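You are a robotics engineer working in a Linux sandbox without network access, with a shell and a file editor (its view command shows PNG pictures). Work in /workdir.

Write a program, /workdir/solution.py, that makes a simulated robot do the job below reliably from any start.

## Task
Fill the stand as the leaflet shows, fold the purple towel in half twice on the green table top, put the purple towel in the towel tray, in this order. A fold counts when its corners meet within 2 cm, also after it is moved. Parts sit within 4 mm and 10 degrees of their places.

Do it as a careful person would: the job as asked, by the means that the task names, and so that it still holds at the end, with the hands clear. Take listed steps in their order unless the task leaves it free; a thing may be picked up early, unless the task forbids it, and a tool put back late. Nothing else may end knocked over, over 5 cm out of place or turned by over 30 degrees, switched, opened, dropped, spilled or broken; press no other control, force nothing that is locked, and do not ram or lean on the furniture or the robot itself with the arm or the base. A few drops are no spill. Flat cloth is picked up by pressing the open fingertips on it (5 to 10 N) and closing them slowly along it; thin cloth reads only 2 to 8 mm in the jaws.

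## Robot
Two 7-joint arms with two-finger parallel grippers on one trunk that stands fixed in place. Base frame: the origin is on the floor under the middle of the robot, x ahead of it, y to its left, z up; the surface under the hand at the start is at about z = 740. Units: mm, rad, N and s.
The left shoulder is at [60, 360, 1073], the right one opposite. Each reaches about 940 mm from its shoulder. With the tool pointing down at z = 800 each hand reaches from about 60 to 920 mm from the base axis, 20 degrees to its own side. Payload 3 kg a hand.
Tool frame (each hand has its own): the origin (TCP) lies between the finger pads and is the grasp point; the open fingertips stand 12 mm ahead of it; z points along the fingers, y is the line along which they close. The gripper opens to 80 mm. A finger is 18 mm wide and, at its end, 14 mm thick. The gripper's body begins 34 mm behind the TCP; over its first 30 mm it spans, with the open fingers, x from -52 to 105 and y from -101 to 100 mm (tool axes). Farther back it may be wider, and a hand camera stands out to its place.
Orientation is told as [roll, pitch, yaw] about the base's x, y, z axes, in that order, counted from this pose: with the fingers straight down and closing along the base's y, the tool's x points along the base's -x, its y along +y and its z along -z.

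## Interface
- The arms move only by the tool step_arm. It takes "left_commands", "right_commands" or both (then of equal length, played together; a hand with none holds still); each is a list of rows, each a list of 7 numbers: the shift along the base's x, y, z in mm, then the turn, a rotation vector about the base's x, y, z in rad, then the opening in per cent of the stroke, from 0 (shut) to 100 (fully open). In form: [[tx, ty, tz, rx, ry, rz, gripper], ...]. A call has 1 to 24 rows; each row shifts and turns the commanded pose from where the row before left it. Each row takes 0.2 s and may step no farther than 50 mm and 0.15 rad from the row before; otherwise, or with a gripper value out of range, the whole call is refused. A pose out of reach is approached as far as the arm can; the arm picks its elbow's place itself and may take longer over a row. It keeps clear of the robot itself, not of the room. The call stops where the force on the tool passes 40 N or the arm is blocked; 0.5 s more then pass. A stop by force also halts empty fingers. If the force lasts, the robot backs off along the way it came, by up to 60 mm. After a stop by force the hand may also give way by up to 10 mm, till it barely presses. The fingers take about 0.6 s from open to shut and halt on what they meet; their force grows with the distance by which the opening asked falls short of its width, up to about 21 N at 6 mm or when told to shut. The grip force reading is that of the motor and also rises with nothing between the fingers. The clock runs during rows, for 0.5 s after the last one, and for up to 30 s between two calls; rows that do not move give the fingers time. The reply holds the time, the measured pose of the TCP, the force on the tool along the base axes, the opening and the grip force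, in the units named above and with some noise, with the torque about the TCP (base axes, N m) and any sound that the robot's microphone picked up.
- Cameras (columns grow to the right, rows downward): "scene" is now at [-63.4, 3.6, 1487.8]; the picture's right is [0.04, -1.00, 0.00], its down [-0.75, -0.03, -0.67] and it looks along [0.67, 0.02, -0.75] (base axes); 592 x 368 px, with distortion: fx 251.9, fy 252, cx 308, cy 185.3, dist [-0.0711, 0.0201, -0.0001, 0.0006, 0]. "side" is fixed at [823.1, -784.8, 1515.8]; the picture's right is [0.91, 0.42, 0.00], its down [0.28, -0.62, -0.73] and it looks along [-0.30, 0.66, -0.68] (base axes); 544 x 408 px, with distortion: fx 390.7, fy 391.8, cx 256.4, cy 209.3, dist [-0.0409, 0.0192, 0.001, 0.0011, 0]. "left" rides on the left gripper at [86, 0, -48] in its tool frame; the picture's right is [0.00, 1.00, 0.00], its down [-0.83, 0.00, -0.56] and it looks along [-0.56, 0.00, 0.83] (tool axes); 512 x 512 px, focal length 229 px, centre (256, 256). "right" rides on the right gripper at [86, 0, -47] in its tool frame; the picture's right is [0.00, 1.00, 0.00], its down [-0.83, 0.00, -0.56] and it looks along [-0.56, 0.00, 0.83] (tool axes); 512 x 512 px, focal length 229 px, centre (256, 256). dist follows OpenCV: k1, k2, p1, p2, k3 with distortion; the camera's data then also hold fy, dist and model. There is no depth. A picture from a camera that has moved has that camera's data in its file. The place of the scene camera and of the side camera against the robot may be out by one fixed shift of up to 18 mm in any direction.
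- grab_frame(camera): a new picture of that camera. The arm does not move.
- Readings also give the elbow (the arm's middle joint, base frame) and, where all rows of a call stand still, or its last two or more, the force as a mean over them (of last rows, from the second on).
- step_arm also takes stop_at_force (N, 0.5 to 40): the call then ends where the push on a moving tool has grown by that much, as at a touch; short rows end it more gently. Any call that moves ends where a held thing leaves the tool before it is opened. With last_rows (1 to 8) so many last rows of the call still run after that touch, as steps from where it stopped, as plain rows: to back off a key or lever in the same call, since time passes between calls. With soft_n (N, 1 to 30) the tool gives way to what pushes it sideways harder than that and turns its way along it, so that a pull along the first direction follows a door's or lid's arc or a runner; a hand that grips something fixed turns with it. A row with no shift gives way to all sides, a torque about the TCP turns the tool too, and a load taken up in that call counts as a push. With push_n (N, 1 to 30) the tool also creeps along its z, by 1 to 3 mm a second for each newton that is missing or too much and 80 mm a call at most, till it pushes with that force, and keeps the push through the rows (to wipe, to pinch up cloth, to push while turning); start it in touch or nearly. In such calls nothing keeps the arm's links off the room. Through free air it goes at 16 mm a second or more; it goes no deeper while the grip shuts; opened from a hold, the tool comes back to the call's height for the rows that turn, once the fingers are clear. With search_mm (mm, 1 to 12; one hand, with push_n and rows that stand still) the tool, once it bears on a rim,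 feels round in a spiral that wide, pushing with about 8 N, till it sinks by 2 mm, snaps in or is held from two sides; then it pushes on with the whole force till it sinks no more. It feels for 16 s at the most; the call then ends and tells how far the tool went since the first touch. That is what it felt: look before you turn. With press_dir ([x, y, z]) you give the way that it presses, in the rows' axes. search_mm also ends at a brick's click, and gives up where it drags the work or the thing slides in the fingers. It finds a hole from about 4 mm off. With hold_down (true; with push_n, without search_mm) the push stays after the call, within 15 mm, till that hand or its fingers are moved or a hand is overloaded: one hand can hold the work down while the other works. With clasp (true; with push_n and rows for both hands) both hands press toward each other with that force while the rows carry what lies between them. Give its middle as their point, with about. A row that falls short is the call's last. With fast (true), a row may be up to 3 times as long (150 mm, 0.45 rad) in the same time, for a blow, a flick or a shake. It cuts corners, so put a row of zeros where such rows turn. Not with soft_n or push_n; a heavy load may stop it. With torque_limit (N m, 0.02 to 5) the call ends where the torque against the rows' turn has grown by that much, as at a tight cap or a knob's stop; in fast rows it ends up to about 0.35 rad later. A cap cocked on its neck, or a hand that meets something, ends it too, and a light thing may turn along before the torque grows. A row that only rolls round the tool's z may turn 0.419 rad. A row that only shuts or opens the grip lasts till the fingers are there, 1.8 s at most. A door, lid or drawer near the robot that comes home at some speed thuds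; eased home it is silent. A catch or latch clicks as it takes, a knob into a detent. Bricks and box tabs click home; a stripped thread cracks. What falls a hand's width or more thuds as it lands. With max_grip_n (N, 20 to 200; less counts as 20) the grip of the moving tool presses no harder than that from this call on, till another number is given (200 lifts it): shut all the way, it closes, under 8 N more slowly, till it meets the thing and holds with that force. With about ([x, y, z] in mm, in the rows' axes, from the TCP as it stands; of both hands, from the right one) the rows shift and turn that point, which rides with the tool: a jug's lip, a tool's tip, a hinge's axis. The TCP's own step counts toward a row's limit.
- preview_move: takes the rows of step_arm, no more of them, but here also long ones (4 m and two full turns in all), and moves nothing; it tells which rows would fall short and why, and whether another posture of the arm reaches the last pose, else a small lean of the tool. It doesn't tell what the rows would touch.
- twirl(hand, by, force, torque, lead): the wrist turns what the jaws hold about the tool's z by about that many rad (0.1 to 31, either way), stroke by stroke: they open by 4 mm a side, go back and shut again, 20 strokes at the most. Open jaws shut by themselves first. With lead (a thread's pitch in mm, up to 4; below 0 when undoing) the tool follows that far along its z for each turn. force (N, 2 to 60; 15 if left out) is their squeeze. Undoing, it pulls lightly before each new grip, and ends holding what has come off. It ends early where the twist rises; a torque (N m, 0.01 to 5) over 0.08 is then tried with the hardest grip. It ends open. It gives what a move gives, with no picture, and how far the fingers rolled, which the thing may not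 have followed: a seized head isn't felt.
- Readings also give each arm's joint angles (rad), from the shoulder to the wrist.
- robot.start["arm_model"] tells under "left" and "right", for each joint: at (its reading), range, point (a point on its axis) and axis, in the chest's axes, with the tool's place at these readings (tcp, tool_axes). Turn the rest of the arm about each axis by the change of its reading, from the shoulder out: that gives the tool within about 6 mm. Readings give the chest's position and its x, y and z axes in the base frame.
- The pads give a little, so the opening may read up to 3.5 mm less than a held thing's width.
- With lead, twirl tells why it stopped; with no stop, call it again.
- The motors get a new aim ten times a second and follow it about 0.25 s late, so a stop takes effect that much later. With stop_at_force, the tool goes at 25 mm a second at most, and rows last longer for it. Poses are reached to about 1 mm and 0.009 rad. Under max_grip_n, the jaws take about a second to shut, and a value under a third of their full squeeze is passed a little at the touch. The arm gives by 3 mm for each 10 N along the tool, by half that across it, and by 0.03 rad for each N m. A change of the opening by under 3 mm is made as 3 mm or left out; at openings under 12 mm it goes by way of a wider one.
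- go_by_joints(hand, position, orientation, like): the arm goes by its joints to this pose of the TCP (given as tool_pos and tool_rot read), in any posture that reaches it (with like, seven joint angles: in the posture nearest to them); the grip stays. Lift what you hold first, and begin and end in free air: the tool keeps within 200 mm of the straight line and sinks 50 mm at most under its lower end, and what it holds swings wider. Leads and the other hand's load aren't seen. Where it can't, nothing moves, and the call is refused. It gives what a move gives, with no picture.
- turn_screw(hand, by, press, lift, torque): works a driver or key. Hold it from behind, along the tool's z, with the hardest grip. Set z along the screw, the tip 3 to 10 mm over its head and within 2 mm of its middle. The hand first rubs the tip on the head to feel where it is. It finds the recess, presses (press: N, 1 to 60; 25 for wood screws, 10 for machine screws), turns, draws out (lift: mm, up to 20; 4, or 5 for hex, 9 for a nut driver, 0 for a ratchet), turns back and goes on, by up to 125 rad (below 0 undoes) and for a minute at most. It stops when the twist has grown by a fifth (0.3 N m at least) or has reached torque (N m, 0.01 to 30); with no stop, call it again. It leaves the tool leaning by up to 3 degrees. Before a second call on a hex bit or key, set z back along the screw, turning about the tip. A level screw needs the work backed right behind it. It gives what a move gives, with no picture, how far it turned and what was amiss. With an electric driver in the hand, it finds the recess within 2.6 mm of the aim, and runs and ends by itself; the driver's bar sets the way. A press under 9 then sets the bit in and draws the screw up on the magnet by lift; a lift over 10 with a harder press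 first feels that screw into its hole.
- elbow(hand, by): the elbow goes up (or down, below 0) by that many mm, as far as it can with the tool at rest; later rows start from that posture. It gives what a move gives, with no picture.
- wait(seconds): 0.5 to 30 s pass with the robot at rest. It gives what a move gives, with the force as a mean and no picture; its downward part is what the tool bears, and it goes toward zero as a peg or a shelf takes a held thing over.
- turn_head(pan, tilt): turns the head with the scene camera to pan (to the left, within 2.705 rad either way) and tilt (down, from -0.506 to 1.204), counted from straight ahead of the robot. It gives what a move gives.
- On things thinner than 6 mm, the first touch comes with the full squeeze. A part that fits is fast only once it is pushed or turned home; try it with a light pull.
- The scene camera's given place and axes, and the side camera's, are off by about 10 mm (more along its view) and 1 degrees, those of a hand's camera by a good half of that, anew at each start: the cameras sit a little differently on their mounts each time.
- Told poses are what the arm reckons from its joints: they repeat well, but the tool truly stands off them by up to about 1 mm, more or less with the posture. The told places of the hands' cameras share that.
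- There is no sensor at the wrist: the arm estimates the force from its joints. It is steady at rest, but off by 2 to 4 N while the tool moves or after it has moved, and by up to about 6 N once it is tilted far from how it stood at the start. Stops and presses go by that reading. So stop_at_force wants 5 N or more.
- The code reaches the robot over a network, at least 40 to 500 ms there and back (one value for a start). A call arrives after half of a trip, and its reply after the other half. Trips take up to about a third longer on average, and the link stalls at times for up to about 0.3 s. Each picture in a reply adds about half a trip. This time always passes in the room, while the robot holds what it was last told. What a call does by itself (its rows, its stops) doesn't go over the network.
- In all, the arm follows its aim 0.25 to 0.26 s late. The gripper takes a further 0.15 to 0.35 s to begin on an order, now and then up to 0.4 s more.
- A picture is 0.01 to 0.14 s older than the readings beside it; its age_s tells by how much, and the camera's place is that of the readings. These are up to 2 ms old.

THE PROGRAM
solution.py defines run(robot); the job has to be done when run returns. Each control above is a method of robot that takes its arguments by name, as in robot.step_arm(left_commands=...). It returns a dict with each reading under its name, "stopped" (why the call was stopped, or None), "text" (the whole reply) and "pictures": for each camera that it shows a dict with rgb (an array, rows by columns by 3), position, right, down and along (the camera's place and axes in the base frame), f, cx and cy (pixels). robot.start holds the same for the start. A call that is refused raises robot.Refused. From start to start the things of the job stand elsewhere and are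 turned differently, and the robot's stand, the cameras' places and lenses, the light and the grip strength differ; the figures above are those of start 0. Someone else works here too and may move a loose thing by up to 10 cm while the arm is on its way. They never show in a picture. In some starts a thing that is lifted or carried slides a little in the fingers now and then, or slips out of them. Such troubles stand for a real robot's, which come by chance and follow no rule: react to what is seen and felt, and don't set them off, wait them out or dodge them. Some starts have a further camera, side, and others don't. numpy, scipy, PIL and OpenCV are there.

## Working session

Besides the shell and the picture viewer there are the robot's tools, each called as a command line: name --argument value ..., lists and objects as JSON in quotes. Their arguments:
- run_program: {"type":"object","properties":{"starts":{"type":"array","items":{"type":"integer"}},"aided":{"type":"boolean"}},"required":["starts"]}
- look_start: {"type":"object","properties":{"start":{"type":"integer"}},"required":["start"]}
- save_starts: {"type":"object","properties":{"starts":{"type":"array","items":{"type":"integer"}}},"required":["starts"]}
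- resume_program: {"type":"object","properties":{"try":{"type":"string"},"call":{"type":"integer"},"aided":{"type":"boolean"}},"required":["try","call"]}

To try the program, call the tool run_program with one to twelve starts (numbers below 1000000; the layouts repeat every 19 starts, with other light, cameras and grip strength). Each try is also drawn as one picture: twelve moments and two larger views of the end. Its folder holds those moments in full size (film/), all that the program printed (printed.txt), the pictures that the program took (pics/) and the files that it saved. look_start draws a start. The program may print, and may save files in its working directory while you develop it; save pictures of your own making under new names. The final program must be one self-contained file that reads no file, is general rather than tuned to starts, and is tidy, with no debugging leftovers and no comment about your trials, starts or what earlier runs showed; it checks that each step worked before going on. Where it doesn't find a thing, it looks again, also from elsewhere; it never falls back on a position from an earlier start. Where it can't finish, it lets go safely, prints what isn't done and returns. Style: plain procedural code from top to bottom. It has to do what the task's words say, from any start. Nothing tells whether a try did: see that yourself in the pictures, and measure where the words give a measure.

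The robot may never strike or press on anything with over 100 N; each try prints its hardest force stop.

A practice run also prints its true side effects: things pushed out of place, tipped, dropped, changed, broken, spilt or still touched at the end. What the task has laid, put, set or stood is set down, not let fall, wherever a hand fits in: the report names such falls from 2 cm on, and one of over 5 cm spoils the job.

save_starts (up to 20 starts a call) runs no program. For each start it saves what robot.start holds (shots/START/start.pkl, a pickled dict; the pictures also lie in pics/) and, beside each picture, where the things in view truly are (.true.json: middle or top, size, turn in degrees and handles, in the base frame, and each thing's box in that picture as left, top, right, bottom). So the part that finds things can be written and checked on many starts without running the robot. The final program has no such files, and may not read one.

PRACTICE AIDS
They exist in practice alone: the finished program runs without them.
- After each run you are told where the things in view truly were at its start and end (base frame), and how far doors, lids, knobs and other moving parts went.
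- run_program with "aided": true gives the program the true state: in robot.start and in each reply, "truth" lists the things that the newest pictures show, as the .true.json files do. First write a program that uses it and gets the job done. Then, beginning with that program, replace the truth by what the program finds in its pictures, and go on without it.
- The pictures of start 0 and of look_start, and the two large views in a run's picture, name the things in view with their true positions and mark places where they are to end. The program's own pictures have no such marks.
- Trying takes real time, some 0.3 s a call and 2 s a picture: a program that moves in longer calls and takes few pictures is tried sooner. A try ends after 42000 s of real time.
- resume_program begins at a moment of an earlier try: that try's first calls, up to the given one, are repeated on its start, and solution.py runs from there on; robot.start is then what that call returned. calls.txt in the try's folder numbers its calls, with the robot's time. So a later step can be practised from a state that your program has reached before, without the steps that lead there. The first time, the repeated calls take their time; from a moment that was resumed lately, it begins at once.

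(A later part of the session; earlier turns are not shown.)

View /workdir/v/a1.png

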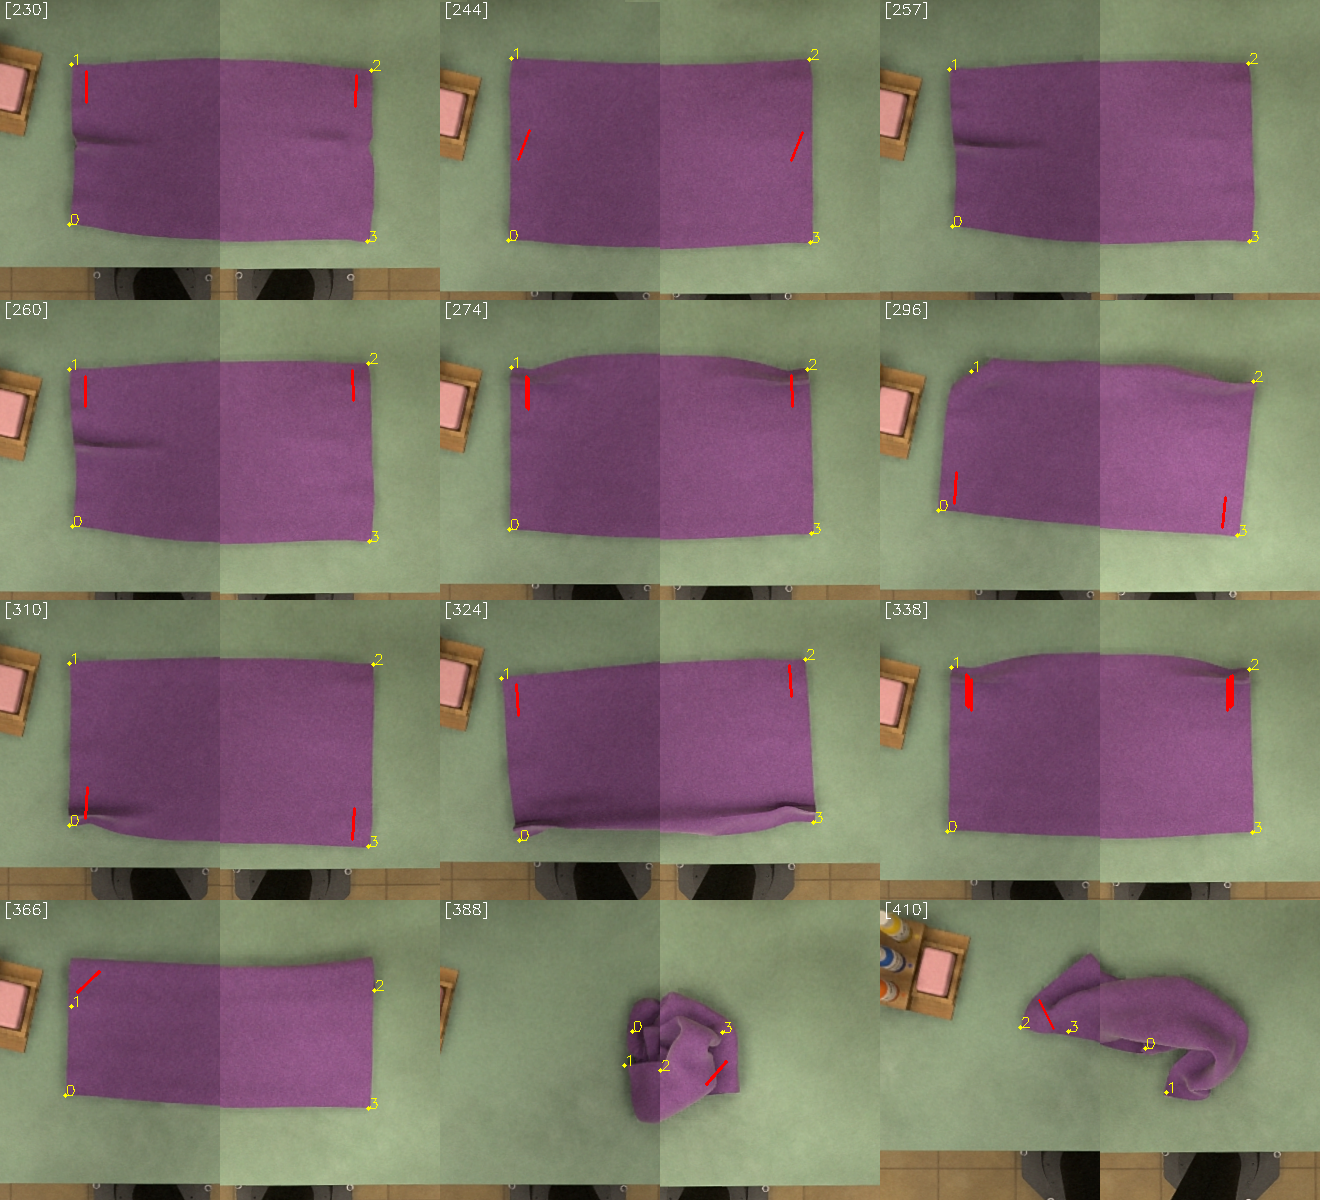

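View /workdir/v/a2.png

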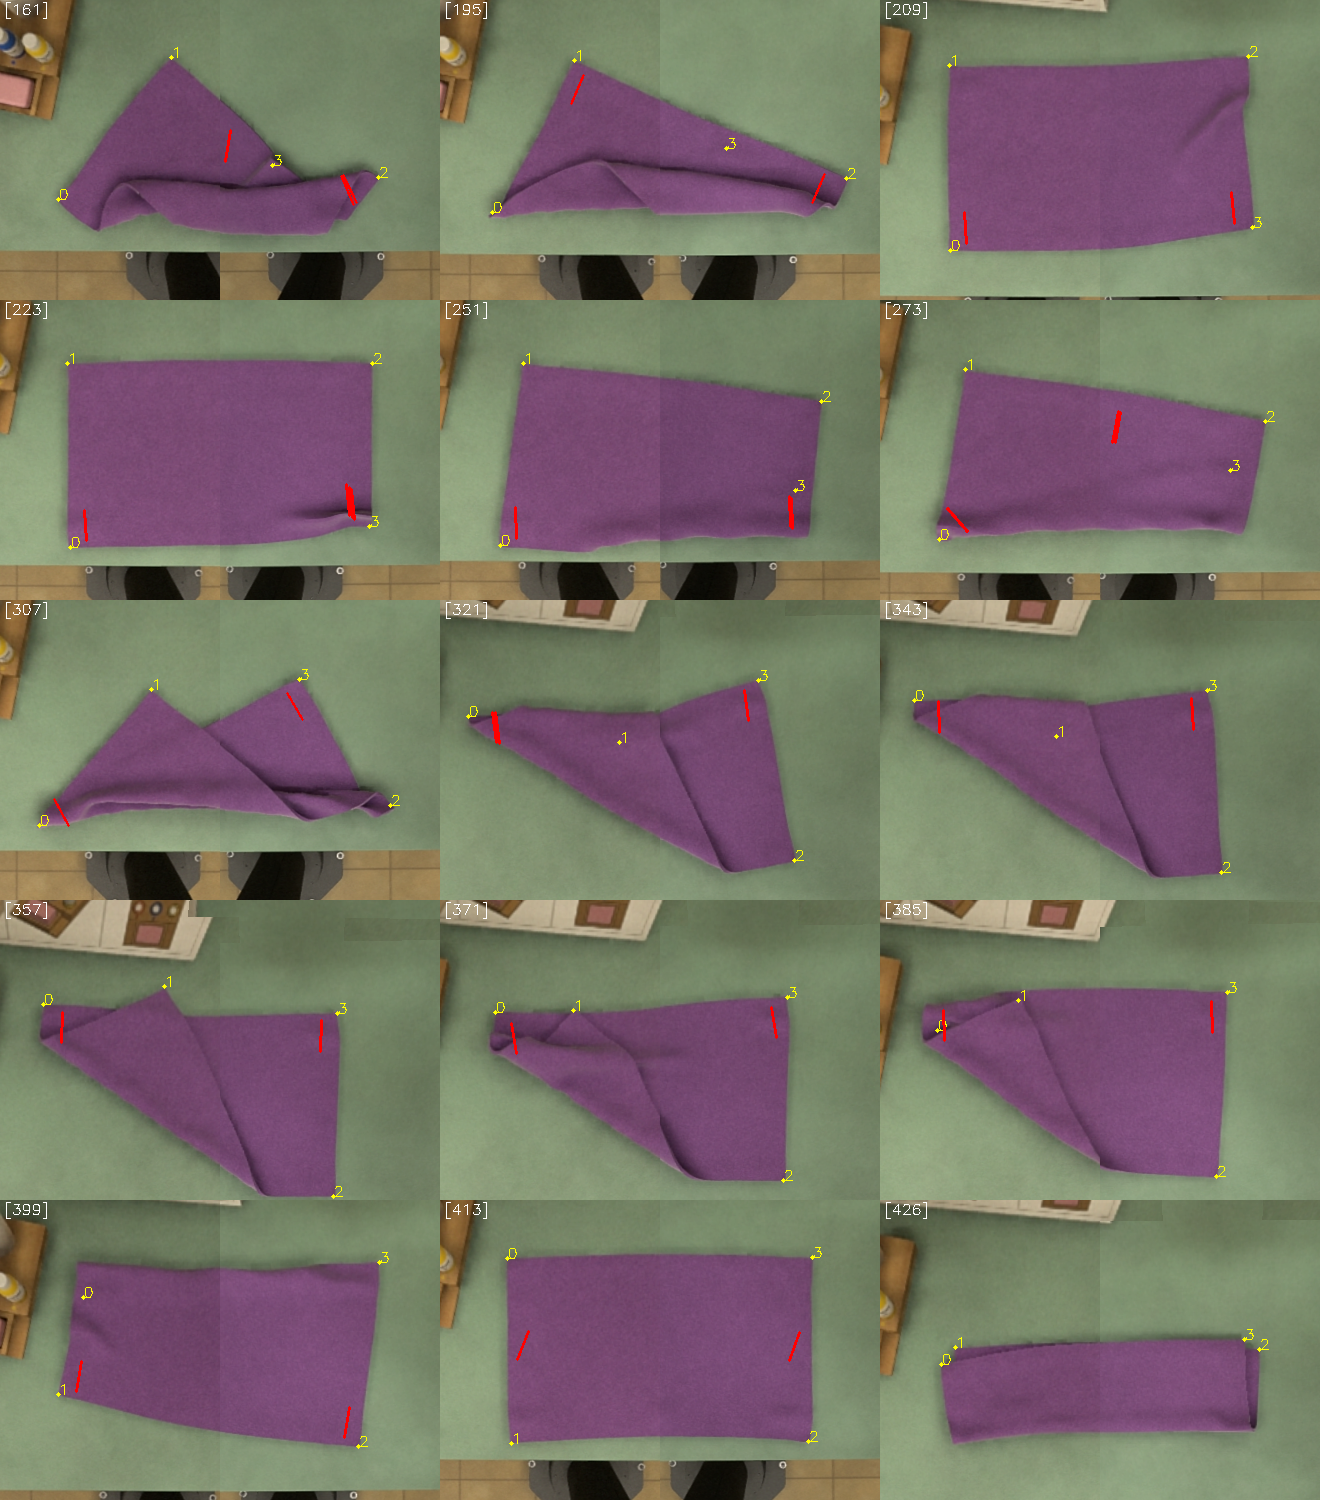

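```bash
cd /workdir && wc -l src/*.py && cat src/p4_spread.py
```

```text
  100 src/dev.py
   30 src/exp.py
  232 src/p1_move.py
  363 src/p2_see.py
  479 src/p3_stand.py
  434 src/p4_spread.py
  272 src/p5_fold.py
   24 src/p9_run.py
   14 src/state.py
 1948 total
# ---------------------------------------------------------------- seeing the towel

TOWEL_LENGTH, TOWEL_WIDTH = 457.0, 274.0
DIAGONAL = float(np.hypot(TOWEL_LENGTH, TOWEL_WIDTH))
STRIP, PACKET = (136.0, 453.0), (138.0, 228.0)
CELL = 2.0
SPACING = 3.0


def even_outline(points):
    """A closed line as evenly spaced points, counterclockwise."""
    points = gaussian_filter1d(points, 1.0, axis=0, mode="wrap")
    points = points if cv2.contourArea(points.astype(np.float32), True) > 0 else points[::-1]
    points = np.vstack([points, points[:1]])
    lengths = np.r_[0, np.cumsum(np.linalg.norm(np.diff(points, axis=0), axis=1))]
    marks = np.arange(0, lengths[-1], SPACING)
    return np.c_[np.interp(marks, lengths, points[:, 0]), np.interp(marks, lengths, points[:, 1])]


def fit_line(points):
    """The direction of the best line, from the first point to the last, and the scatter about it."""
    _, spread, directions = np.linalg.svd(points - points.mean(axis=0))
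    return directions[0] * np.sign(directions[0] @ (points[-1] - points[0])), spread[1] / np.sqrt(len(points))


def outline_corners(outline, cloth):
    """Where the outline juts out: the tip, its angle and legs, the way inward and how unlike a flat corner it is."""
    back, ahead = np.roll(outline, 12, axis=0) - outline, np.roll(outline, -12, axis=0) - outline
    angles = (np.arctan2(back[:, 1], back[:, 0]) - np.arctan2(ahead[:, 1], ahead[:, 0])) % (2 * np.pi)
    corners = []
    for index in np.flatnonzero((angles == minimum_filter1d(angles, 21, mode="wrap")) & (angles < 2.4)):
        legs, scatter = zip(*(fit_line(np.take(outline, index + way * np.arange(3, 24), axis=0, mode="wrap"))
                              for way in (1, -1)))
        near = cloth[np.linalg.norm(cloth - outline[index], axis=1) < 60]
        corners.append(SimpleNamespace(tip=outline[index], angle=angles[index], legs=legs,
                                       inward=unit(near.mean(axis=0) - outline[index]),
                                       flaw=abs(legs[0] @ legs[1]) / 0.3 + max(scatter) / 3))
    return corners


def towel_shape(scene, views, z=TABLE + 4):
    """What the views show of the towel from above, at this height; None where they show none."""
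    (x0, y0), (x1, y1) = scene.table
    xs, ys = np.arange(x0 - 40, x1, CELL), np.arange(y0, y1, CELL)
    cells = lattice(xs, ys).reshape(len(xs), len(ys), 2)
    tint = np.fmin.reduce([sample(view, view.tone[..., :2].min(axis=2), at_height(cells, z)) for view in views])
    patch = binary_fill_holes(largest_patch(tint > 0.24))
    if patch.sum() * CELL ** 2 < 5000:
        return None
    fine = cv2.resize(patch.astype(np.uint8) * 255, None, fx=4, fy=4, interpolation=cv2.INTER_LINEAR) > 127
    border = max(cv2.findContours(fine.astype(np.uint8), cv2.RETR_EXTERNAL, cv2.CHAIN_APPROX_NONE)[0], key=len)
    outline = even_outline(cells[0, 0] + CELL * (border[::4, 0, ::-1] - 1.5) / 4)
    cloth = cells[patch]
    place, half = best_rectangle(outline)
    return SimpleNamespace(views=views, outline=outline, cloth=cloth, middle=cloth.mean(axis=0), place=place,
                           size=2 * half, area=len(cloth) * CELL ** 2, corners=outline_corners(outline, cloth),
                           whole=np.isfinite(tint[binary_dilation(patch)]).all())


def best_rectangle(outline):
    """The rectangle that fits the outline: its place, with y along its length, and its half sizes."""
    middle, sizes, degrees = cv2.minAreaRect(outline.astype(np.float32))
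    yaw = near_angle(np.radians(degrees) + (np.pi / 2 if sizes[0] > sizes[1] else 0), 0.0, np.pi)
    fit = least_squares(lambda v: np.max(np.abs(turned(outline - v[:2], -v[2])) - v[3:], axis=1),
                        [*middle, yaw, min(sizes) / 2, max(sizes) / 2], loss="soft_l1", x_scale=[1, 1, 0.01, 1, 1])
    return fit.x[:3], fit.x[3:]


def rectangle_corners(towel):
    """The outline's four corners: near and far at its right end, near and far at its left end."""
    corners = []
    for along, across in lattice([-1, 1], [-1, 1]):
        index = np.argmax(towel.outline @ turned((across, along), towel.place[2]))
        legs = [np.take(towel.outline, index + way * np.arange(3, 12), axis=0, mode="wrap") for way in (1, -1)]
        local = [turned(leg - towel.place[:2], -towel.place[2]) for leg in legs]
        side, end = local if along * across < 0 else local[::-1]
        corners.append(placed((side[:, 0].mean(), end[:, 1].mean()), towel.place))
    return np.reshape(corners, (2, 2, 2))


def raggedness(towel):
    """How far the outline and its rectangle lie from each other at the worst."""
    local, half = turned(towel.outline - towel.place[:2], -towel.place[2]), towel.size / 2
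    at_corners = np.linalg.norm(local - lattice([-1, 1], [-1, 1])[:, None] * half, axis=2).min(axis=1)
    return max(np.abs(np.max(np.abs(local) - half, axis=1)).max(), at_corners.max())


def lies_flat(towel):
    return np.abs(towel.size - (TOWEL_WIDTH, TOWEL_LENGTH)).max() < 10 and raggedness(towel) < 12


def edge_share(towel, start, end):
    """The share of the line between two points along which an edge of the cloth shows."""
    across = np.arange(-20, 21, 2.0)[:, None] * heading(bearing(end - start) + np.pi / 2)
    probes = at_height(np.linspace(start, end, 36)[3:-3, None] + across, TABLE + 8)
    values = np.array([sample(view, view.tone[..., 2], probes) for view in towel.views])
    return np.mean(np.any(np.abs(values[..., 2:] - values[..., :-2]) > 0.07, axis=(0, 2)))


def within_reach(hand, pose):
    """The pose, shifted toward the shoulder or away from it as far as the arm needs."""
    for _ in range(40):
        outward = pose[:2] - shoulder(hand)[:2]
        if reach_margin(hand, pose) < 10:
            pose = shifted(pose, 10 * unit(outward) * np.sign(400 - np.linalg.norm(outward)))
    return pose


def see_towel(bot, scene, z=TABLE + 4):
    """Look at the towel from above with both hands."""
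    views = []
    for shift in (0, 0, -120, 120):
        middle = scene.towel[:, :2].mean(axis=0) if len(scene.towel) else np.array([520.0, -50.0])
        spots = {hand: middle + (60 + shift, 170 * SIDE[hand]) for hand in HANDS}
        travel(bot, {hand: within_reach(hand, pose_at(spots[hand], 1110, 0.0, 0.3)) for hand in HANDS}, opening=STROKE)
        views += [look(bot, hand) for hand in HANDS]
        towel = towel_shape(scene, views, z)
        scene.towel = at_height(towel.cloth[::40], TABLE + 10) if towel else np.zeros((0, 3))
        if towel and towel.whole:
            follow_furnishings(scene, views)
            return towel
    raise Unfinished("the towel was not found")


# ---------------------------------------------------------------- handling cloth

TOUCH = TABLE + 15
PINCH_GAP = 42.0
FOLD_GAP = 48.0
CLOSING_STEP = 3.6
HEM = PINCH_GAP / 2 + 10
INSET = 22.0
LEAN, STEEP_LEAN = 0.28, 0.44
STILL = np.zeros(2)


def holding(bot):
    """The hands that have something between their shut fingers."""
    return [hand for hand in HANDS if not bot.opening[hand] and finger_gap(bot, hand) > 1.2]


def pinch(bot, poses, gap=PINCH_GAP, inward=STILL):
    """Press the open fingertips on the cloth and close them along it; the one that lies inward stays in place."""
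    if not travel(bot, {hand: raised(pose, 25) for hand, pose in poses.items()}, opening=gap):
        return
    move(bot, poses, step=5, stop_at_force=7, max_grip_n=200)
    set_fingers(bot, poses, [gap] * 5, push_n=8)
    while gap > 0 and not set_fingers(bot, poses, [*np.arange(gap - CLOSING_STEP, 5, -CLOSING_STEP), 0],
                                      inward * CLOSING_STEP / 2, push_n=8):
        gap = min(gap - 2 * CLOSING_STEP, max(finger_gap(bot, hand) for hand in poses))
    set_fingers(bot, poses, [0])


def take_hold(bot, scene, poses, inward):
    """Pinch with each hand; tells whether all hold cloth.

    A hand that gets several layers pinches again more narrowly; one that gets none goes farther inward.
    """
    points = obstacles(scene)
    for deeper, gap, turn in ((0, PINCH_GAP, 0.0), (4, 30.0, 0.0), (10, 50.0, 0.0), (22, 58.0, 0.5)):
        tries = {hand: shifted(pose, deeper * inward[hand]) + [0, 0, 0, turn * SIDE[hand], 0, 0]
                 for hand, pose in poses.items() if hand not in holding(bot)}
        if tries and hands_fit(tries, points, 5, gap):
            pinch(bot, tries, gap)
            move(bot, {hand: raised(tool_pose(bot, hand), 15) for hand in tries})
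            overfull = [hand for hand in tries if not deeper and finger_gap(bot, hand) > 7.2]
            if overfull:
                release(bot, overfull)
    return set(poses) <= set(holding(bot))


def release(bot, hands, forward=STILL, gap=PINCH_GAP, draw_back=25.0):
    """Open the fingers, with the rear one staying in place, and lift them off the cloth."""
    if not set_fingers(bot, hands, np.linspace(4, gap + 8, 5)[1:], forward * (gap / 2 - 4) / 4):
        set_fingers(bot, hands, [gap + 8])
    poses = {hand: tool_pose(bot, hand) for hand in hands}
    backs = {hand: pose - np.r_[draw_back * tool_axes(pose)[:, 2], 0, 0, 0] for hand, pose in poses.items()}
    move(bot, {hand: [back, at_level(back, max(back[2], TRAVEL))] for hand, back in backs.items()}, step=30)


def give_up_hold(bot):
    """Lower what the hands still hold until it bears on something, and open them."""
    poses = {hand: tool_pose(bot, hand) for hand in holding(bot)}
    if poses:
        lows = {hand: pose_at(pose, min(pose[2], TABLE + 140), pose[3]) for hand, pose in poses.items()}
        move(bot, lows, step=30)
        move(bot, {hand: at_level(pose, TABLE + 30) for hand, pose in lows.items()}, step=5, stop_at_force=7)
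    shut = [hand for hand in HANDS if not bot.opening[hand]]
    if shut:
        release(bot, shut, gap=min(max(PINCH_GAP, *(finger_gap(bot, hand) for hand in shut)), STROKE - 8))


def drape_way(end, forward, hang, drag=55.0):
    """The poses that lay cloth, which hangs this far down from the hand, by drawing it forward to the end."""
    run = hang + drag - (end[2] - TABLE)
    stations = ((run + drag, hang + 24), (run, hang), (run - 60, hang - 25), (run - 110, hang - 60))
    return np.array([at_level(shifted(end, -back * forward), TABLE + height) for back, height in stations] + [end])


def roll_toward(pose, way):
    """The sign of the roll that points the fingers this way."""
    return np.sign(heading(pose[3] + np.pi / 2) @ way)


def edge_poses(mat, across, span, z, lean=LEAN):
    """Both hands on a line along the mat, closing across it, with their cameras outward."""
    return {hand: pose_at(placed((across, SIDE[hand] * span / 2), mat), z, mat[2] - SIDE[hand] * np.pi / 2, lean)
            for hand in HANDS}


def hands_fit(poses, points, room, gap=PINCH_GAP):
    return all(can_take(hand, pose) and clearance(pose, gap, points) > room for hand, pose in poses.items())


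def ways_fit(ways, points, room, gap=PINCH_GAP):
    return all(hands_fit({hand: pose}, points, room, gap) for hand in ways for pose in ways[hand])


def choose_mat(scene, width, near_length, far_length, workable):
    """A roomy, workable place for a towel of this size, with y along its near and its far side."""
    points = obstacles(scene)
    plan_view = points[np.unique(np.round(points[:, :2] / 12), axis=0, return_index=True)[1], :2]
    corners = np.array([(-width, near_length), (-width, -near_length), (width, far_length), (width, -far_length)]) / 2
    front, back = max(scene.table[0, 0], 235), scene.table[1, 0]

    def rate(spots, yaw):
        local = turned(plan_view, -yaw) - turned(spots, -yaw)[:, None]
        length = (near_length + far_length) / 2 + (far_length - near_length) * local[..., 0] / width
        room = np.maximum(np.abs(local[..., 0]) - width / 2, np.abs(local[..., 1]) - length / 2).min(axis=1)
        tips = spots[:, None] + turned(corners, yaw)
        off_shoulders = np.linalg.norm(np.abs(tips) - shoulder("left")[:2], axis=2) - 250
        room = np.minimum(room, np.min([tips[..., 0] - front, back - tips[..., 0], off_shoulders], axis=(0, 2)))
        worth = (np.minimum(room, 35) + 2 * np.minimum(room, 10) - 20 * abs(yaw)
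                 - 0.07 * np.linalg.norm(spots - (front + 190, 0), axis=1))
        return [(value, np.r_[spot, yaw]) for value, spot in zip(worth, spots)]

    def best(options):
        mats = (mat for _, mat in sorted(options, key=lambda option: -option[0])[:2500])
        return next((mat for mat in mats if workable(mat, points)), None)

    spots = lattice(np.arange(front + width / 2, min(front + 400, 760), 15), np.arange(-210, 211, 15))
    rough = best([option for yaw in np.radians(np.arange(-30, 31, 10)) for option in rate(spots, yaw)])
    if rough is None:
        raise Unfinished("there is no room for the towel")
    return best([option for turn in (-0.09, 0, 0.09) for option in rate(spots_round(rough, 24, 3), rough[2] + turn)])


# ---------------------------------------------------------------- spreading the towel

EDGE_SPAN, DIAGONAL_SPAN = TOWEL_LENGTH - 2 * INSET, DIAGONAL - 70
LAST_HEIGHT, LAST_ROLL = 45.0, 0.5


def span_of(bot):
    return np.linalg.norm(tool_pose(bot, "left")[:3] - tool_pose(bot, "right")[:3])


def spreading_ways(mat, lead, span):
    """Ways that lay the hanging towel forward (lead 1) or backward (-1) on the mat.

    At their end the fingers point ahead, so that the hem beyond them isn't tucked under.
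    """
    forward, ways = lead * heading(mat[2]), {}
    for hand, end in edge_poses(mat, lead * (TOWEL_WIDTH / 2 - HEM - 12), span, TABLE + LAST_HEIGHT).items():
        way = drape_way(end, forward, TOWEL_WIDTH - HEM + 20)
        way = np.insert(way, 4, 0.4 * way[3] + 0.6 * way[4], axis=0)
        way[4:, 5] = LAST_ROLL * roll_toward(end, forward)
        ways[hand] = [within_reach(hand, pose) for pose in way[:-1]] + [way[-1]]
    return ways


def lay_between_hands(bot, mat, lead, longest):
    """Draw the towel taut between both hands, hanging free, and lay it down."""
    def starts(span):
        return {hand: way[0] for hand, way in spreading_ways(mat, lead, span).items()}

    poses = {hand: tool_pose(bot, hand) for hand in HANDS}
    move(bot, {hand: [at_level((3 * poses[hand] + start) / 4, max(poses[hand][2], TABLE + 170)), start]
               for hand, start in starts(min(span_of(bot), longest) - 8).items()}, step=30)
    taut = len(holding(bot)) < 2 or not move(bot, starts(longest), step=2.5, stop_at_force=6)
    ways = spreading_ways(mat, lead, span_of(bot) - 8 * taut)
    for stage in (slice(None), slice(-2, None)):
        if move(bot, {hand: way[stage] for hand, way in ways.items()}, step=22):
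            release(bot, HANDS, lead * heading(mat[2]))
            return


def corner_pose(scene, hand, spot, yaw, turns=(0, 0.3, -0.3, 0.6, -0.6)):
    """A pose to pinch at the spot with about this yaw that keeps clear of other things; None if there is none."""
    points = obstacles(scene)
    tries = [pose_at(spot, TOUCH, wrist_yaw(hand, spot, yaw + turn), lean)
             for turn in turns for lean in (LEAN, 0.0, STEEP_LEAN)]
    return next((pose for pose in tries if hands_fit({hand: pose}, points, 10)), None)


def tip_pose(scene, hand, corner):
    """A pose to pinch across a corner, if it can be with the camera toward the tip."""
    return corner_pose(scene, hand, corner.tip + 40 * corner.inward, bearing(corner.inward),
                       (0, 0.4, -0.4, 0.8, -0.8, np.pi, np.pi + 0.5, np.pi - 0.5))


def plan_edges(scene, towel):
    """Pairs of corners that look like the ends of a long edge, the best first, with the poses to pinch them."""
    plans = []
    for right, left in permutations(towel.corners, 2):
        chord = left.tip - right.tip
        distance, along = np.linalg.norm(chord), unit(chord)
        flat = [corner for corner, way in ((right, along), (left, -along))
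                if corner.flaw < 1.4 and max(leg @ way for leg in corner.legs) > 0.97]
        if not (flat and along[1] > 0.55 and -75 < distance - TOWEL_LENGTH < 25):
            continue
        forward = turned(along, -np.pi / 2)
        lead = -np.sign(flat[0].inward @ forward)
        corners, poses = {"left": left, "right": right}, {}
        for hand, corner in corners.items():
            square = -SIDE[hand] * INSET * along - lead * HEM * forward
            spot = corner.tip + (square if corner.flaw < 1.4 else 40 * corner.inward)
            poses[hand] = corner_pose(scene, hand, spot, bearing(-SIDE[hand] * along))
        if all(pose is not None for pose in poses.values()):
            worth = 3 * edge_share(towel, right.tip, left.tip) + len(flat) - abs(distance - TOWEL_LENGTH) / 60
            plans.append(SimpleNamespace(worth=worth, poses=poses, lead=lead,
                                         inward={hand: corner.inward for hand, corner in corners.items()}))
    return sorted(plans, key=lambda plan: -plan.worth)


def lay_by_edge(bot, scene, plan):
    """Take the towel by the ends of a long edge and lay it open."""
    def workable(mat, points):
        lines = (edge_poses(mat, across, EDGE_SPAN, TOUCH) for across in np.array([-1, 0, 1]) * (TOWEL_WIDTH / 2 - HEM))
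        return (all(hands_fit(line, points, 6) for line in lines)
                and ways_fit(spreading_ways(mat, plan.lead, EDGE_SPAN), points, 5))

    mat = choose_mat(scene, TOWEL_WIDTH, TOWEL_LENGTH, TOWEL_LENGTH, workable)
    if take_hold(bot, scene, plan.poses, plan.inward):
        scene.towel = at_height(mat[None, :2], TABLE)
        lay_between_hands(bot, mat, plan.lead, EDGE_SPAN)


def take_corner(bot, scene, corners):
    """Pinch the first of the corners that a hand can get at; returns that hand, or None."""
    for corner in corners:
        for hand in HANDS if corner.tip[1] > 60 else HANDS[::-1]:
            pose = tip_pose(scene, hand, corner)
            if pose is not None:
                park(bot, [OTHER[hand]])
                return hand if take_hold(bot, scene, {hand: pose}, {hand: corner.inward}) else None
    raise Unfinished("no corner of the towel is in reach")


def trail(bot, hand, mat, hang, last_height):
    """Hang the towel from the hand and lower it along the mat, so that its lowest tip trails; returns the way forward."""
    forward, now = SIDE[hand] * heading(mat[2] + np.pi / 2), tool_pose(bot, hand)
    way = drape_way(pose_at(mat[:2] + 130 * forward, TABLE + last_height, mat[2] - SIDE[hand] * np.pi / 2), forward, hang)
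    way += within_reach(hand, way[0]) - way[0]
    move(bot, {hand: [raised(now, 80), at_level((now + way[0]) / 2, TABLE + 400), way[0]]}, step=30)
    move(bot, {hand: way[1:]}, step=22)
    return forward


def hindmost(corners, forward):
    return sorted(corners, key=lambda corner: corner.tip @ forward + 25 * corner.angle)


def take_trailing_tip(bot, scene, hand, forward):
    """Pinch the tip that trails behind the other hand, if it lies far enough behind."""
    held = tool_pose(bot, OTHER[hand])
    over_tip = pose_at(held[:2] - 280 * forward, TABLE + 220, wrist_yaw(hand, held, held[3] + np.pi))
    if not travel(bot, {hand: within_reach(hand, over_tip)}, opening=STROKE):
        return False
    lying = towel_shape(scene, [look(bot, hand)], TABLE + 8)
    for corner in hindmost(lying.corners if lying else [], forward):
        pose = tip_pose(scene, hand, corner)
        if (held[:2] - corner.tip) @ forward > 145 and pose is not None:
            return take_hold(bot, scene, {hand: pose}, {hand: corner.inward})
    return False


def lay_by_diagonal(bot, scene, towel):
    """Take the towel by two opposite corners and lay it down.

    Wherever it hangs from, its lowest tip is a true corner; if it hangs short, that tip is taken instead.
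    """
    mat = choose_mat(scene, TOWEL_WIDTH, DIAGONAL, DIAGONAL - 140,
                     lambda mat, points: ways_fit(spreading_ways(mat, -1, DIAGONAL_SPAN), points, 10))
    corners = sorted(towel.corners, key=lambda corner: 15 * corner.angle - np.linalg.norm(corner.tip - towel.middle)
                     - corner.tip @ scene.loose_corner)
    for _ in range(3):
        hand = take_corner(bot, scene, corners)
        if not hand:
            return
        scene.towel = at_height(mat[None, :2], TABLE)
        forward = trail(bot, hand, mat, DIAGONAL - 25, 290)
        if hand not in holding(bot):
            return
        if take_trailing_tip(bot, scene, OTHER[hand], forward):
            lay_between_hands(bot, mat, -1, DIAGONAL_SPAN)
            return
        park(bot, [OTHER[hand]])
        trail(bot, hand, mat, 330, 45)
        give_up_hold(bot)
        corners = hindmost(see_towel(bot, scene).corners, forward)


def hem_poses(scene, towel):
    """Both hands on the middles of the flat towel's short hems; None if they don't fit there."""
    right, left = rectangle_corners(towel).mean(axis=1)
    line, span = np.r_[(right + left) / 2, bearing(left - right) - np.pi / 2], np.linalg.norm(left - right) - 2 * INSET
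    tries = [edge_poses(line, 0, span, TOUCH, lean) for lean in (LEAN, STEEP_LEAN)]
    return next((poses for poses in tries if hands_fit(poses, obstacles(scene), 6, FOLD_GAP)), None)


def spread_towel(bot, scene):
    """Lift and lay the towel by its corners until it lies flat, with room to fold it.

    Held by two opposite corners it comes to lie folded along the diagonal, which shows the ends of a long edge.
    Held by those it comes to lie open.
    """
    best_share, idle = 0.0, 0
    while bot.reply["t"] < TIME_LIMIT:
        towel = see_towel(bot, scene)
        if lies_flat(towel) and hem_poses(scene, towel):
            return towel
        share = towel.area / (TOWEL_LENGTH * TOWEL_WIDTH)
        best_share, idle = (share, 0) if share > best_share + 0.04 else (best_share, idle + 1)
        plans = plan_edges(scene, towel) if idle < (2 if share < 0.8 else 6) else []
        if plans:
            likely = [plan for plan in plans if plan.worth > plans[0].worth - 1.2][:2]
            lay_by_edge(bot, scene, likely[idle % len(likely)])
        else:
            lay_by_diagonal(bot, scene, towel)
            best_share = 0.0
        give_up_hold(bot)
        scene.loose_corner = np.zeros(2)
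    raise Unfinished("the towel could not be spread")
```

```bash
cd /workdir && cat src/p5_fold.py src/p9_run.py
```

```text
# ---------------------------------------------------------------- folding the towel

SKEW = 0.35
HEM_GAP = 50.0
PACKET_GAP = 70.0
PACKET_OFFSET = 24.0


def folds_shown(towel):
    """How often the towel lies folded in half with its layers even; 0 for any other shape."""
    for folds, size in ((1, STRIP), (2, PACKET)):
        if np.all(np.abs(towel.size - size) < (9, 14)) and raggedness(towel) < 19:
            return folds
    return 0


def loose_sides(scene, towel):
    """The ways from the folded towel's middle to its open long side and to the end where its hems meet."""
    axes = heading(towel.place[2] + np.array([0, np.pi / 2])).T
    return axes * np.sign(axes @ scene.loose_corner)[:, None]


def layered_way(end, forward, hang, drag, roll, last_roll):
    """A way that lays hanging layers down; the hand's roll toward the rear sets how they are staggered."""
    way = drape_way(end, forward, hang, drag)
    way[:, 5] = roll_toward(end, -forward) * np.array([roll] * 4 + [last_roll])
    way[0, 2] += 8
    return way


def way_forward(ways):
    way = next(iter(ways.values()))
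    return unit(way[-1, :2] - way[0, :2])


def lay_fits(ways, points, gap):
    """Whether the hands keep clear of the points along their ways and as they open at the end."""
    opened = {hand: shifted(way[-1], (gap / 2 - 4) * way_forward(ways)) for hand, way in ways.items()}
    return hands_fit(opened, points, 3, gap + 8) and ways_fit(ways, points, 5, 20)


def choose_lay(bot, scene, options, gap):
    """The first pair of picks and ways that the hands can follow clear of other things, or None."""
    points = obstacles(scene)
    for picks, ways in options:
        lifts = {hand: np.linspace(at_level(picks[hand], way[0, 2]), way[0], 4) for hand, way in ways.items()}
        if lay_fits(ways, points, gap) and all(clearance(pose, 20, points) > 5 for hand in ways for pose in lifts[hand]):
            park(bot, set(HANDS) - set(ways))
            if can_follow(bot, {hand: [picks[hand], lifts[hand][0], *way] for hand, way in ways.items()}):
                return picks, ways
    return None


def lay_layers(bot, scene, ways, gap, draw_back):
    """Lift what the hands hold until it hangs free, lay it down along the ways and let go; tells whether they did."""
    lifts = {hand: [at_level(tool_pose(bot, hand), way[0, 2] + 10), way[0]] for hand, way in ways.items()}
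    if not (set(ways) <= set(holding(bot)) and move(bot, lifts, step=25)):
        return False
    scene.towel = np.array([at_height((way[2, :2] + way[-1, :2]) / 2, TABLE) for way in ways.values()])
    upright = {hand: np.r_[way[-1, :5], 0] for hand, way in ways.items()}
    laid = move(bot, {hand: way[1:] for hand, way in ways.items()}, step=20) or move(bot, upright, step=20)
    if laid:
        release(bot, ways, way_forward(ways), gap, draw_back)
    return laid


def strip_ways(mat, lead, span, roll):
    """Ways that lay the towel, hanging from its middle line, on the mat with that line forward (lead 1) or backward."""
    return {hand: layered_way(end, lead * heading(mat[2]), 128, 55, roll, roll)
            for hand, end in edge_poses(mat, 53 * lead, span, TABLE + 40).items()}


def flip_way(own_end, other_end, open_side):
    """The pose to pinch one end of the strip, and then the way over to its other end."""
    along, half = unit(other_end - own_end), np.linalg.norm(other_end - own_end) / 2
    middle, yaw = (own_end + other_end) / 2 + 12 * open_side, near_angle(bearing(along) - np.pi / 2, 0.0, np.pi)
    way = [pose_at(middle - (half + 5 - HEM_GAP / 2) * along, TABLE + 18, yaw)]
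    ahead = roll_toward(way[0], along)
    way[0][5] = 0.12 * ahead
    for angle in np.radians([12, 30, 60, 90, 120, 145, 162, 174]):
        radius = (half + 5 - HEM_GAP) * (1 - 0.1 * np.sin(angle) ** 2 - 0.05 * abs(np.sin(2 * angle)))
        height = 10 + radius * np.sin(angle)
        roll = np.clip(np.pi / 2 - angle, *np.array([-1, 1]) * min(0.5, height / 75))
        spot = middle - radius * np.cos(angle) * along + (3 * along + 4 * open_side) * angle / np.pi
        tips = pose_at(spot, TABLE + height, yaw, 0.0, roll * ahead)
        way.append(tips - np.r_[12 * tool_axes(tips)[:, 2], 0, 0, 0])
    return np.array(way)


def flip_fits(hand, way, points, room):
    opened = shifted(way[-1], 26 * way_forward({hand: way}))
    return hands_fit({hand: opened}, points, room, 68) and ways_fit({hand: way[:-1]}, points, room, HEM_GAP)


def packet_poses(hems, open_side, hem_side, points):
    """Poses of the right hand across the folded towel's hems, with the outer finger on the table beyond them."""
    spot, yaw = hems + PACKET_OFFSET * open_side - (PACKET_GAP / 2 - 5) * hem_side, bearing(hem_side) - np.pi / 2
    poses = [pose_at(spot, TABLE + 24, wrist_yaw("right", spot, yaw + turn), 0.0, roll)
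             for turn, roll in ((0.0, -0.2), (np.pi, 0.2))]
    return [pose for pose in sorted(poses, key=lambda pose: abs(pose[3])) if hands_fit({"right": pose}, points, 4, PACKET_GAP)]


def flipping_hand(mat, points):
    """The hand that can fold a strip that lies about on the mat, so that it can be taken up then; or None."""
    for hand in HANDS[::-1]:
        along = -SIDE[hand] * heading(mat[2] + np.pi / 2)
        if all(flip_fits(hand, flip_way(mat[:2] - half * along, mat[:2] + half * along, side), points, 6)
               and packet_poses(mat[:2] + (half + 4) * along, side, along, points)
               for half in (STRIP[1] / 2 + 14, STRIP[1] / 2) for side in np.outer([-1.5, 1.5], heading(mat[2]))):
            return hand
    return None


def fold_lengthwise(bot, scene, towel):
    """Lift the towel by the middles of its short hems, so that its halves hang side by side, and lay it down.

    The hands pinch a little toward the half that will lie on top, and askew. That shifts this half toward the end
    that will stay on the table. Both make up for its shorter way round the inside of the bends.
    """
    hems = hem_poses(scene, towel)
    span = np.linalg.norm(hems["left"][:2] - hems["right"][:2]) + 2
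    mat = choose_mat(scene, *STRIP, STRIP[1], lambda mat, points: (
        lay_fits(strip_ways(mat, -1, span, 0.45), points, PINCH_GAP) and flipping_hand(mat, points)))
    scene.flipper = flipping_hand(mat, obstacles(scene))
    offsets = {hand: np.r_[offset * heading(towel.place[2]), 0, SIDE[scene.flipper] * SKEW, 0, 0]
               for hand, offset in ((scene.flipper, 5.2), (OTHER[scene.flipper], 8.0))}
    options = (({hand: hems[hand] - lead * offsets[hand] for hand in HANDS}, strip_ways(mat, lead, span, roll))
               for roll in (0.45, 0.2) for lead in (-1, 1))
    plan = choose_lay(bot, scene, options, PINCH_GAP)
    if plan:
        pinch(bot, plan[0], FOLD_GAP)
        lay_layers(bot, scene, plan[1], PINCH_GAP, 25)
        scene.loose_corner = -way_forward(plan[1])
    return bool(plan)


def fold_crosswise(bot, scene, strip):
    """Pinch up one end of the strip and lay it over onto the other."""
    hand, open_side = scene.flipper, loose_sides(scene, strip)[0]
    own_end, other_end = rectangle_corners(strip).mean(axis=1)[::-SIDE[hand]]
    way, along = flip_way(own_end, other_end, open_side), unit(other_end - own_end)
    if not flip_fits(hand, way, obstacles(scene), 1):
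        return False
    park(bot, [OTHER[hand]])
    pinch(bot, {hand: way[0]}, HEM_GAP, along)
    if holding(bot) and move(bot, {hand: way[1:-1]}, step=22) and move(bot, {hand: way[-1]}, step=12):
        release(bot, [hand], along, 60, draw_back=0)
    scene.loose_corner, scene.towel = open_side + along, at_height([other_end - 110 * along], TABLE)
    return True


# ---------------------------------------------------------------- putting the towel in the tray

def tray_options(scene, picks, open_side, hem_side):
    """Picks, and ways that lay the towel along the tray, hems forward; cramped ways come last."""
    along = heading(near_angle(scene.tray.place[2] + np.pi / 2, 0.0, np.pi))
    for most_shift, last_roll, pick, forward in product((1, 45), (0.3, 0.15, -0.1), picks, (along, -along)):
        turn = bearing(forward) - bearing(hem_side)
        spot = scene.tray.place[:2] + 58 * forward + PACKET_OFFSET * turned(open_side, turn)
        end = pose_at(spot, TRAY_FLOOR + 48, wrist_yaw("right", spot, pick[3] + turn))
        way = layered_way(end, forward, 191, 35, -0.3, last_roll)
        way[0, :2] += 12 * forward
        shift = within_reach("right", way[0]) - way[0]
        if np.linalg.norm(shift) < most_shift:
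            way[:2] += shift
            yield {"right": pick}, {"right": way}


def carry_to_tray(bot, scene, packet):
    """Take all four layers at the hems, look whether the tray is still in its place and lay them in it."""
    sides = open_side, hem_side = loose_sides(scene, packet)
    picks = packet_poses(packet.place[:2] + packet.size[1] / 2 * hem_side, *sides, obstacles(scene))
    plan = choose_lay(bot, scene, tray_options(scene, picks, *sides), 60)
    if not plan:
        return False
    pinch(bot, plan[0], PACKET_GAP, -hem_side)
    if finger_gap(bot, "right") < 9.5:
        release(bot, ["right"], hem_side, PACKET_GAP - 8, draw_back=0)
        return True
    now, start = tool_pose(bot, "right"), plan[1]["right"][0]
    hanging = pose_at(now[:2] - 95 * hem_side, start[2] + 20, now[3])
    over_tray = pose_at(start[:2], hanging[2], start[3])
    if move(bot, {"right": [raised(now, 47), hanging, over_tray]}, step=24):
        planned_for = scene.tray.place
        follow_furnishings(scene, [look(bot, "right")])
        if scene.tray.place is not planned_for:
            plan = choose_lay(bot, scene, tray_options(scene, [over_tray], *turned(sides, start[3] - now[3])), 60)
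        if plan and lay_layers(bot, scene, plan[1], 60, 0):
            scene.loose_corner = turned(scene.loose_corner, plan[1]["right"][0, 3] - now[3])
    return True


def lies_in_tray(scene, towel):
    return inside(towel.outline, scene.tray.place, 110, 150).all()


# ---------------------------------------------------------------- checking the folded towel

def top_tip(view, corner, sides, z):
    """Where the top layer ends, counted from the corner along both sides: there the purple first gets duller."""
    purple = np.log(np.maximum(view.rgb @ (0.5, -1.0, 0.5), 2))
    steps, tip = np.arange(-34, 12, 0.5), np.full(2, -14.0)
    for axis in (1, 0, 1, 0):
        spots = lattice(steps, tip[1 - axis] - np.arange(5, 15))[:, ::1 - 2 * axis]
        profile = sample(view, purple, at_height(corner + spots @ sides, z)).reshape(len(steps), -1).mean(axis=1)
        drop = np.nan_to_num(profile[:-4] - profile[4:])
        tip[axis] = steps[np.argmax((drop[:-1] > 0.08) & (drop[:-1] >= drop[1:])) + 2]
    return tip


def outer_tips(view, corner, sides, z):
    """The tips that stand out farthest toward the open side, between the sides and toward the hems."""
    spots = spots_round((0, 0), 28, 0.5)
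    cloth = sample(view, view.tone[..., :2].min(axis=2), at_height(corner + spots @ sides, z)) > 0.2
    return spots[np.argmax(spots @ heading(np.radians([25, 45, 65])) + 100 * cloth[:, None], axis=0)]


def felt_height(bot, scene, spot, yaw):
    """The height at which the shut fingers of the right hand bear on the spot; not a number if they don't get there."""
    poses = [pose_at(spot, TABLE + 22, wrist_yaw("right", spot, yaw + turn)) for turn in (0.0, np.pi)]
    poses = [pose for pose in poses if hands_fit({"right": pose}, obstacles(scene), 2, 0.0)]
    if not (poses and travel(bot, {"right": raised(poses[0], 30)}, level=TABLE + 70, opening=0.0)):
        return np.nan
    move(bot, {"right": poses[0]}, step=5, stop_at_force=7)
    set_fingers(bot, ["right"], [0] * 5, push_n=8)
    pressed = tool_pose(bot, "right")
    move(bot, {"right": at_level(pressed, TABLE + 70)}, step=25)
    return pressed[2]


def corners_meet(bot, scene, packet):
    """Look how far apart the corners that show are, and feel whether the hidden one lies flat under them."""
    sides = loose_sides(scene, packet)
    corner, outward = packet.place[:2] + (packet.size / 2 - 4) @ sides, unit(sides.sum(axis=0))
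    floor, yaws = TRAY_FLOOR if lies_in_tray(scene, packet) else TABLE, bearing(-outward) + VIEW_TURNS
    park(bot, ["left"])
    aslant = look_down(bot, scene, "right", at_height(corner + 66 * outward, floor + 25), yaws[:5])
    above = look_down(bot, scene, "right", at_height(corner, floor + 25), yaws)
    tips = outer_tips(above, corner, sides, floor + 10) if above else np.zeros((3, 2))
    if aslant:
        tips = np.vstack([tips, top_tip(aslant, corner, sides, floor + 25)])
    if pdist(tips).max() > 18.5:
        return False
    inward = -heading(np.pi / 3) @ sides
    heights = [felt_height(bot, scene, corner + tips[1] @ sides + depth * inward, bearing(inward)) for depth in (17, 110)]
    return not abs(heights[0] - heights[1]) > 1.8


def fold_and_stow(bot, scene):
    """Take the next step with the towel and look at it, until it lies folded twice in the tray.

    A towel whose corners don't meet is spread and folded anew, as long as there is time for that.
    """
    folds = 0
    while bot.reply["t"] < TIME_LIMIT:
        towel = towel if folds else spread_towel(bot, scene)
        tried = (fold_lengthwise, fold_crosswise, carry_to_tray)[folds](bot, scene, towel)
        give_up_hold(bot)
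        towel = see_towel(bot, scene, TABLE + (7, 12, 16)[folds])
        folds = min(folds_shown(towel), folds + 1) if tried else 0
        neat = folds < 2 or corners_meet(bot, scene, towel)
        if not neat and bot.reply["t"] < TIME_LIMIT - 600:
            folds = 0
        elif folds == 2 and lies_in_tray(scene, towel):
            if not neat:
                raise Unfinished("the towel lies in the tray, but its corners are too far apart")
            return
    raise Unfinished("the towel does not lie folded in the tray")


# ---------------------------------------------------------------- the job

def begin(robot):
    bot = SimpleNamespace(robot=robot, reply=robot.start, opening={hand: STROKE for hand in HANDS},
                          table_tone={}, mount_error={hand: np.zeros(6) for hand in HANDS})
    scene = SimpleNamespace(table=None, stand=STAND, tray=TRAY, leaflet=LEAFLET, parts=leaflet_parts(),
                            used_spots=np.zeros((0, 2)), towel=np.zeros((0, 3)), loose_corner=np.zeros(2), flipper=None)
    for part in scene.parts:
        part.place, part.stance, part.seated, part.lift = None, part.stances[0], False, 0.0
    return bot, scene


def run(robot):
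    bot, scene = begin(robot)
    steps = [(look_round, "finding the things"), (fill_stand, "filling the stand"),
             (fold_and_stow, "folding the towel and putting it in the tray"), (fill_stand, "a last look at the stand")]
    try:
        while steps:
            steps[0][0](bot, scene)
            steps.pop(0)
    except (Unfinished, robot.Refused) as trouble:
        print(f"Stopped: {trouble}. Not done: {'; '.join(name for _, name in steps)}.")
        give_up_hold(bot)
    park(bot, HANDS)
```

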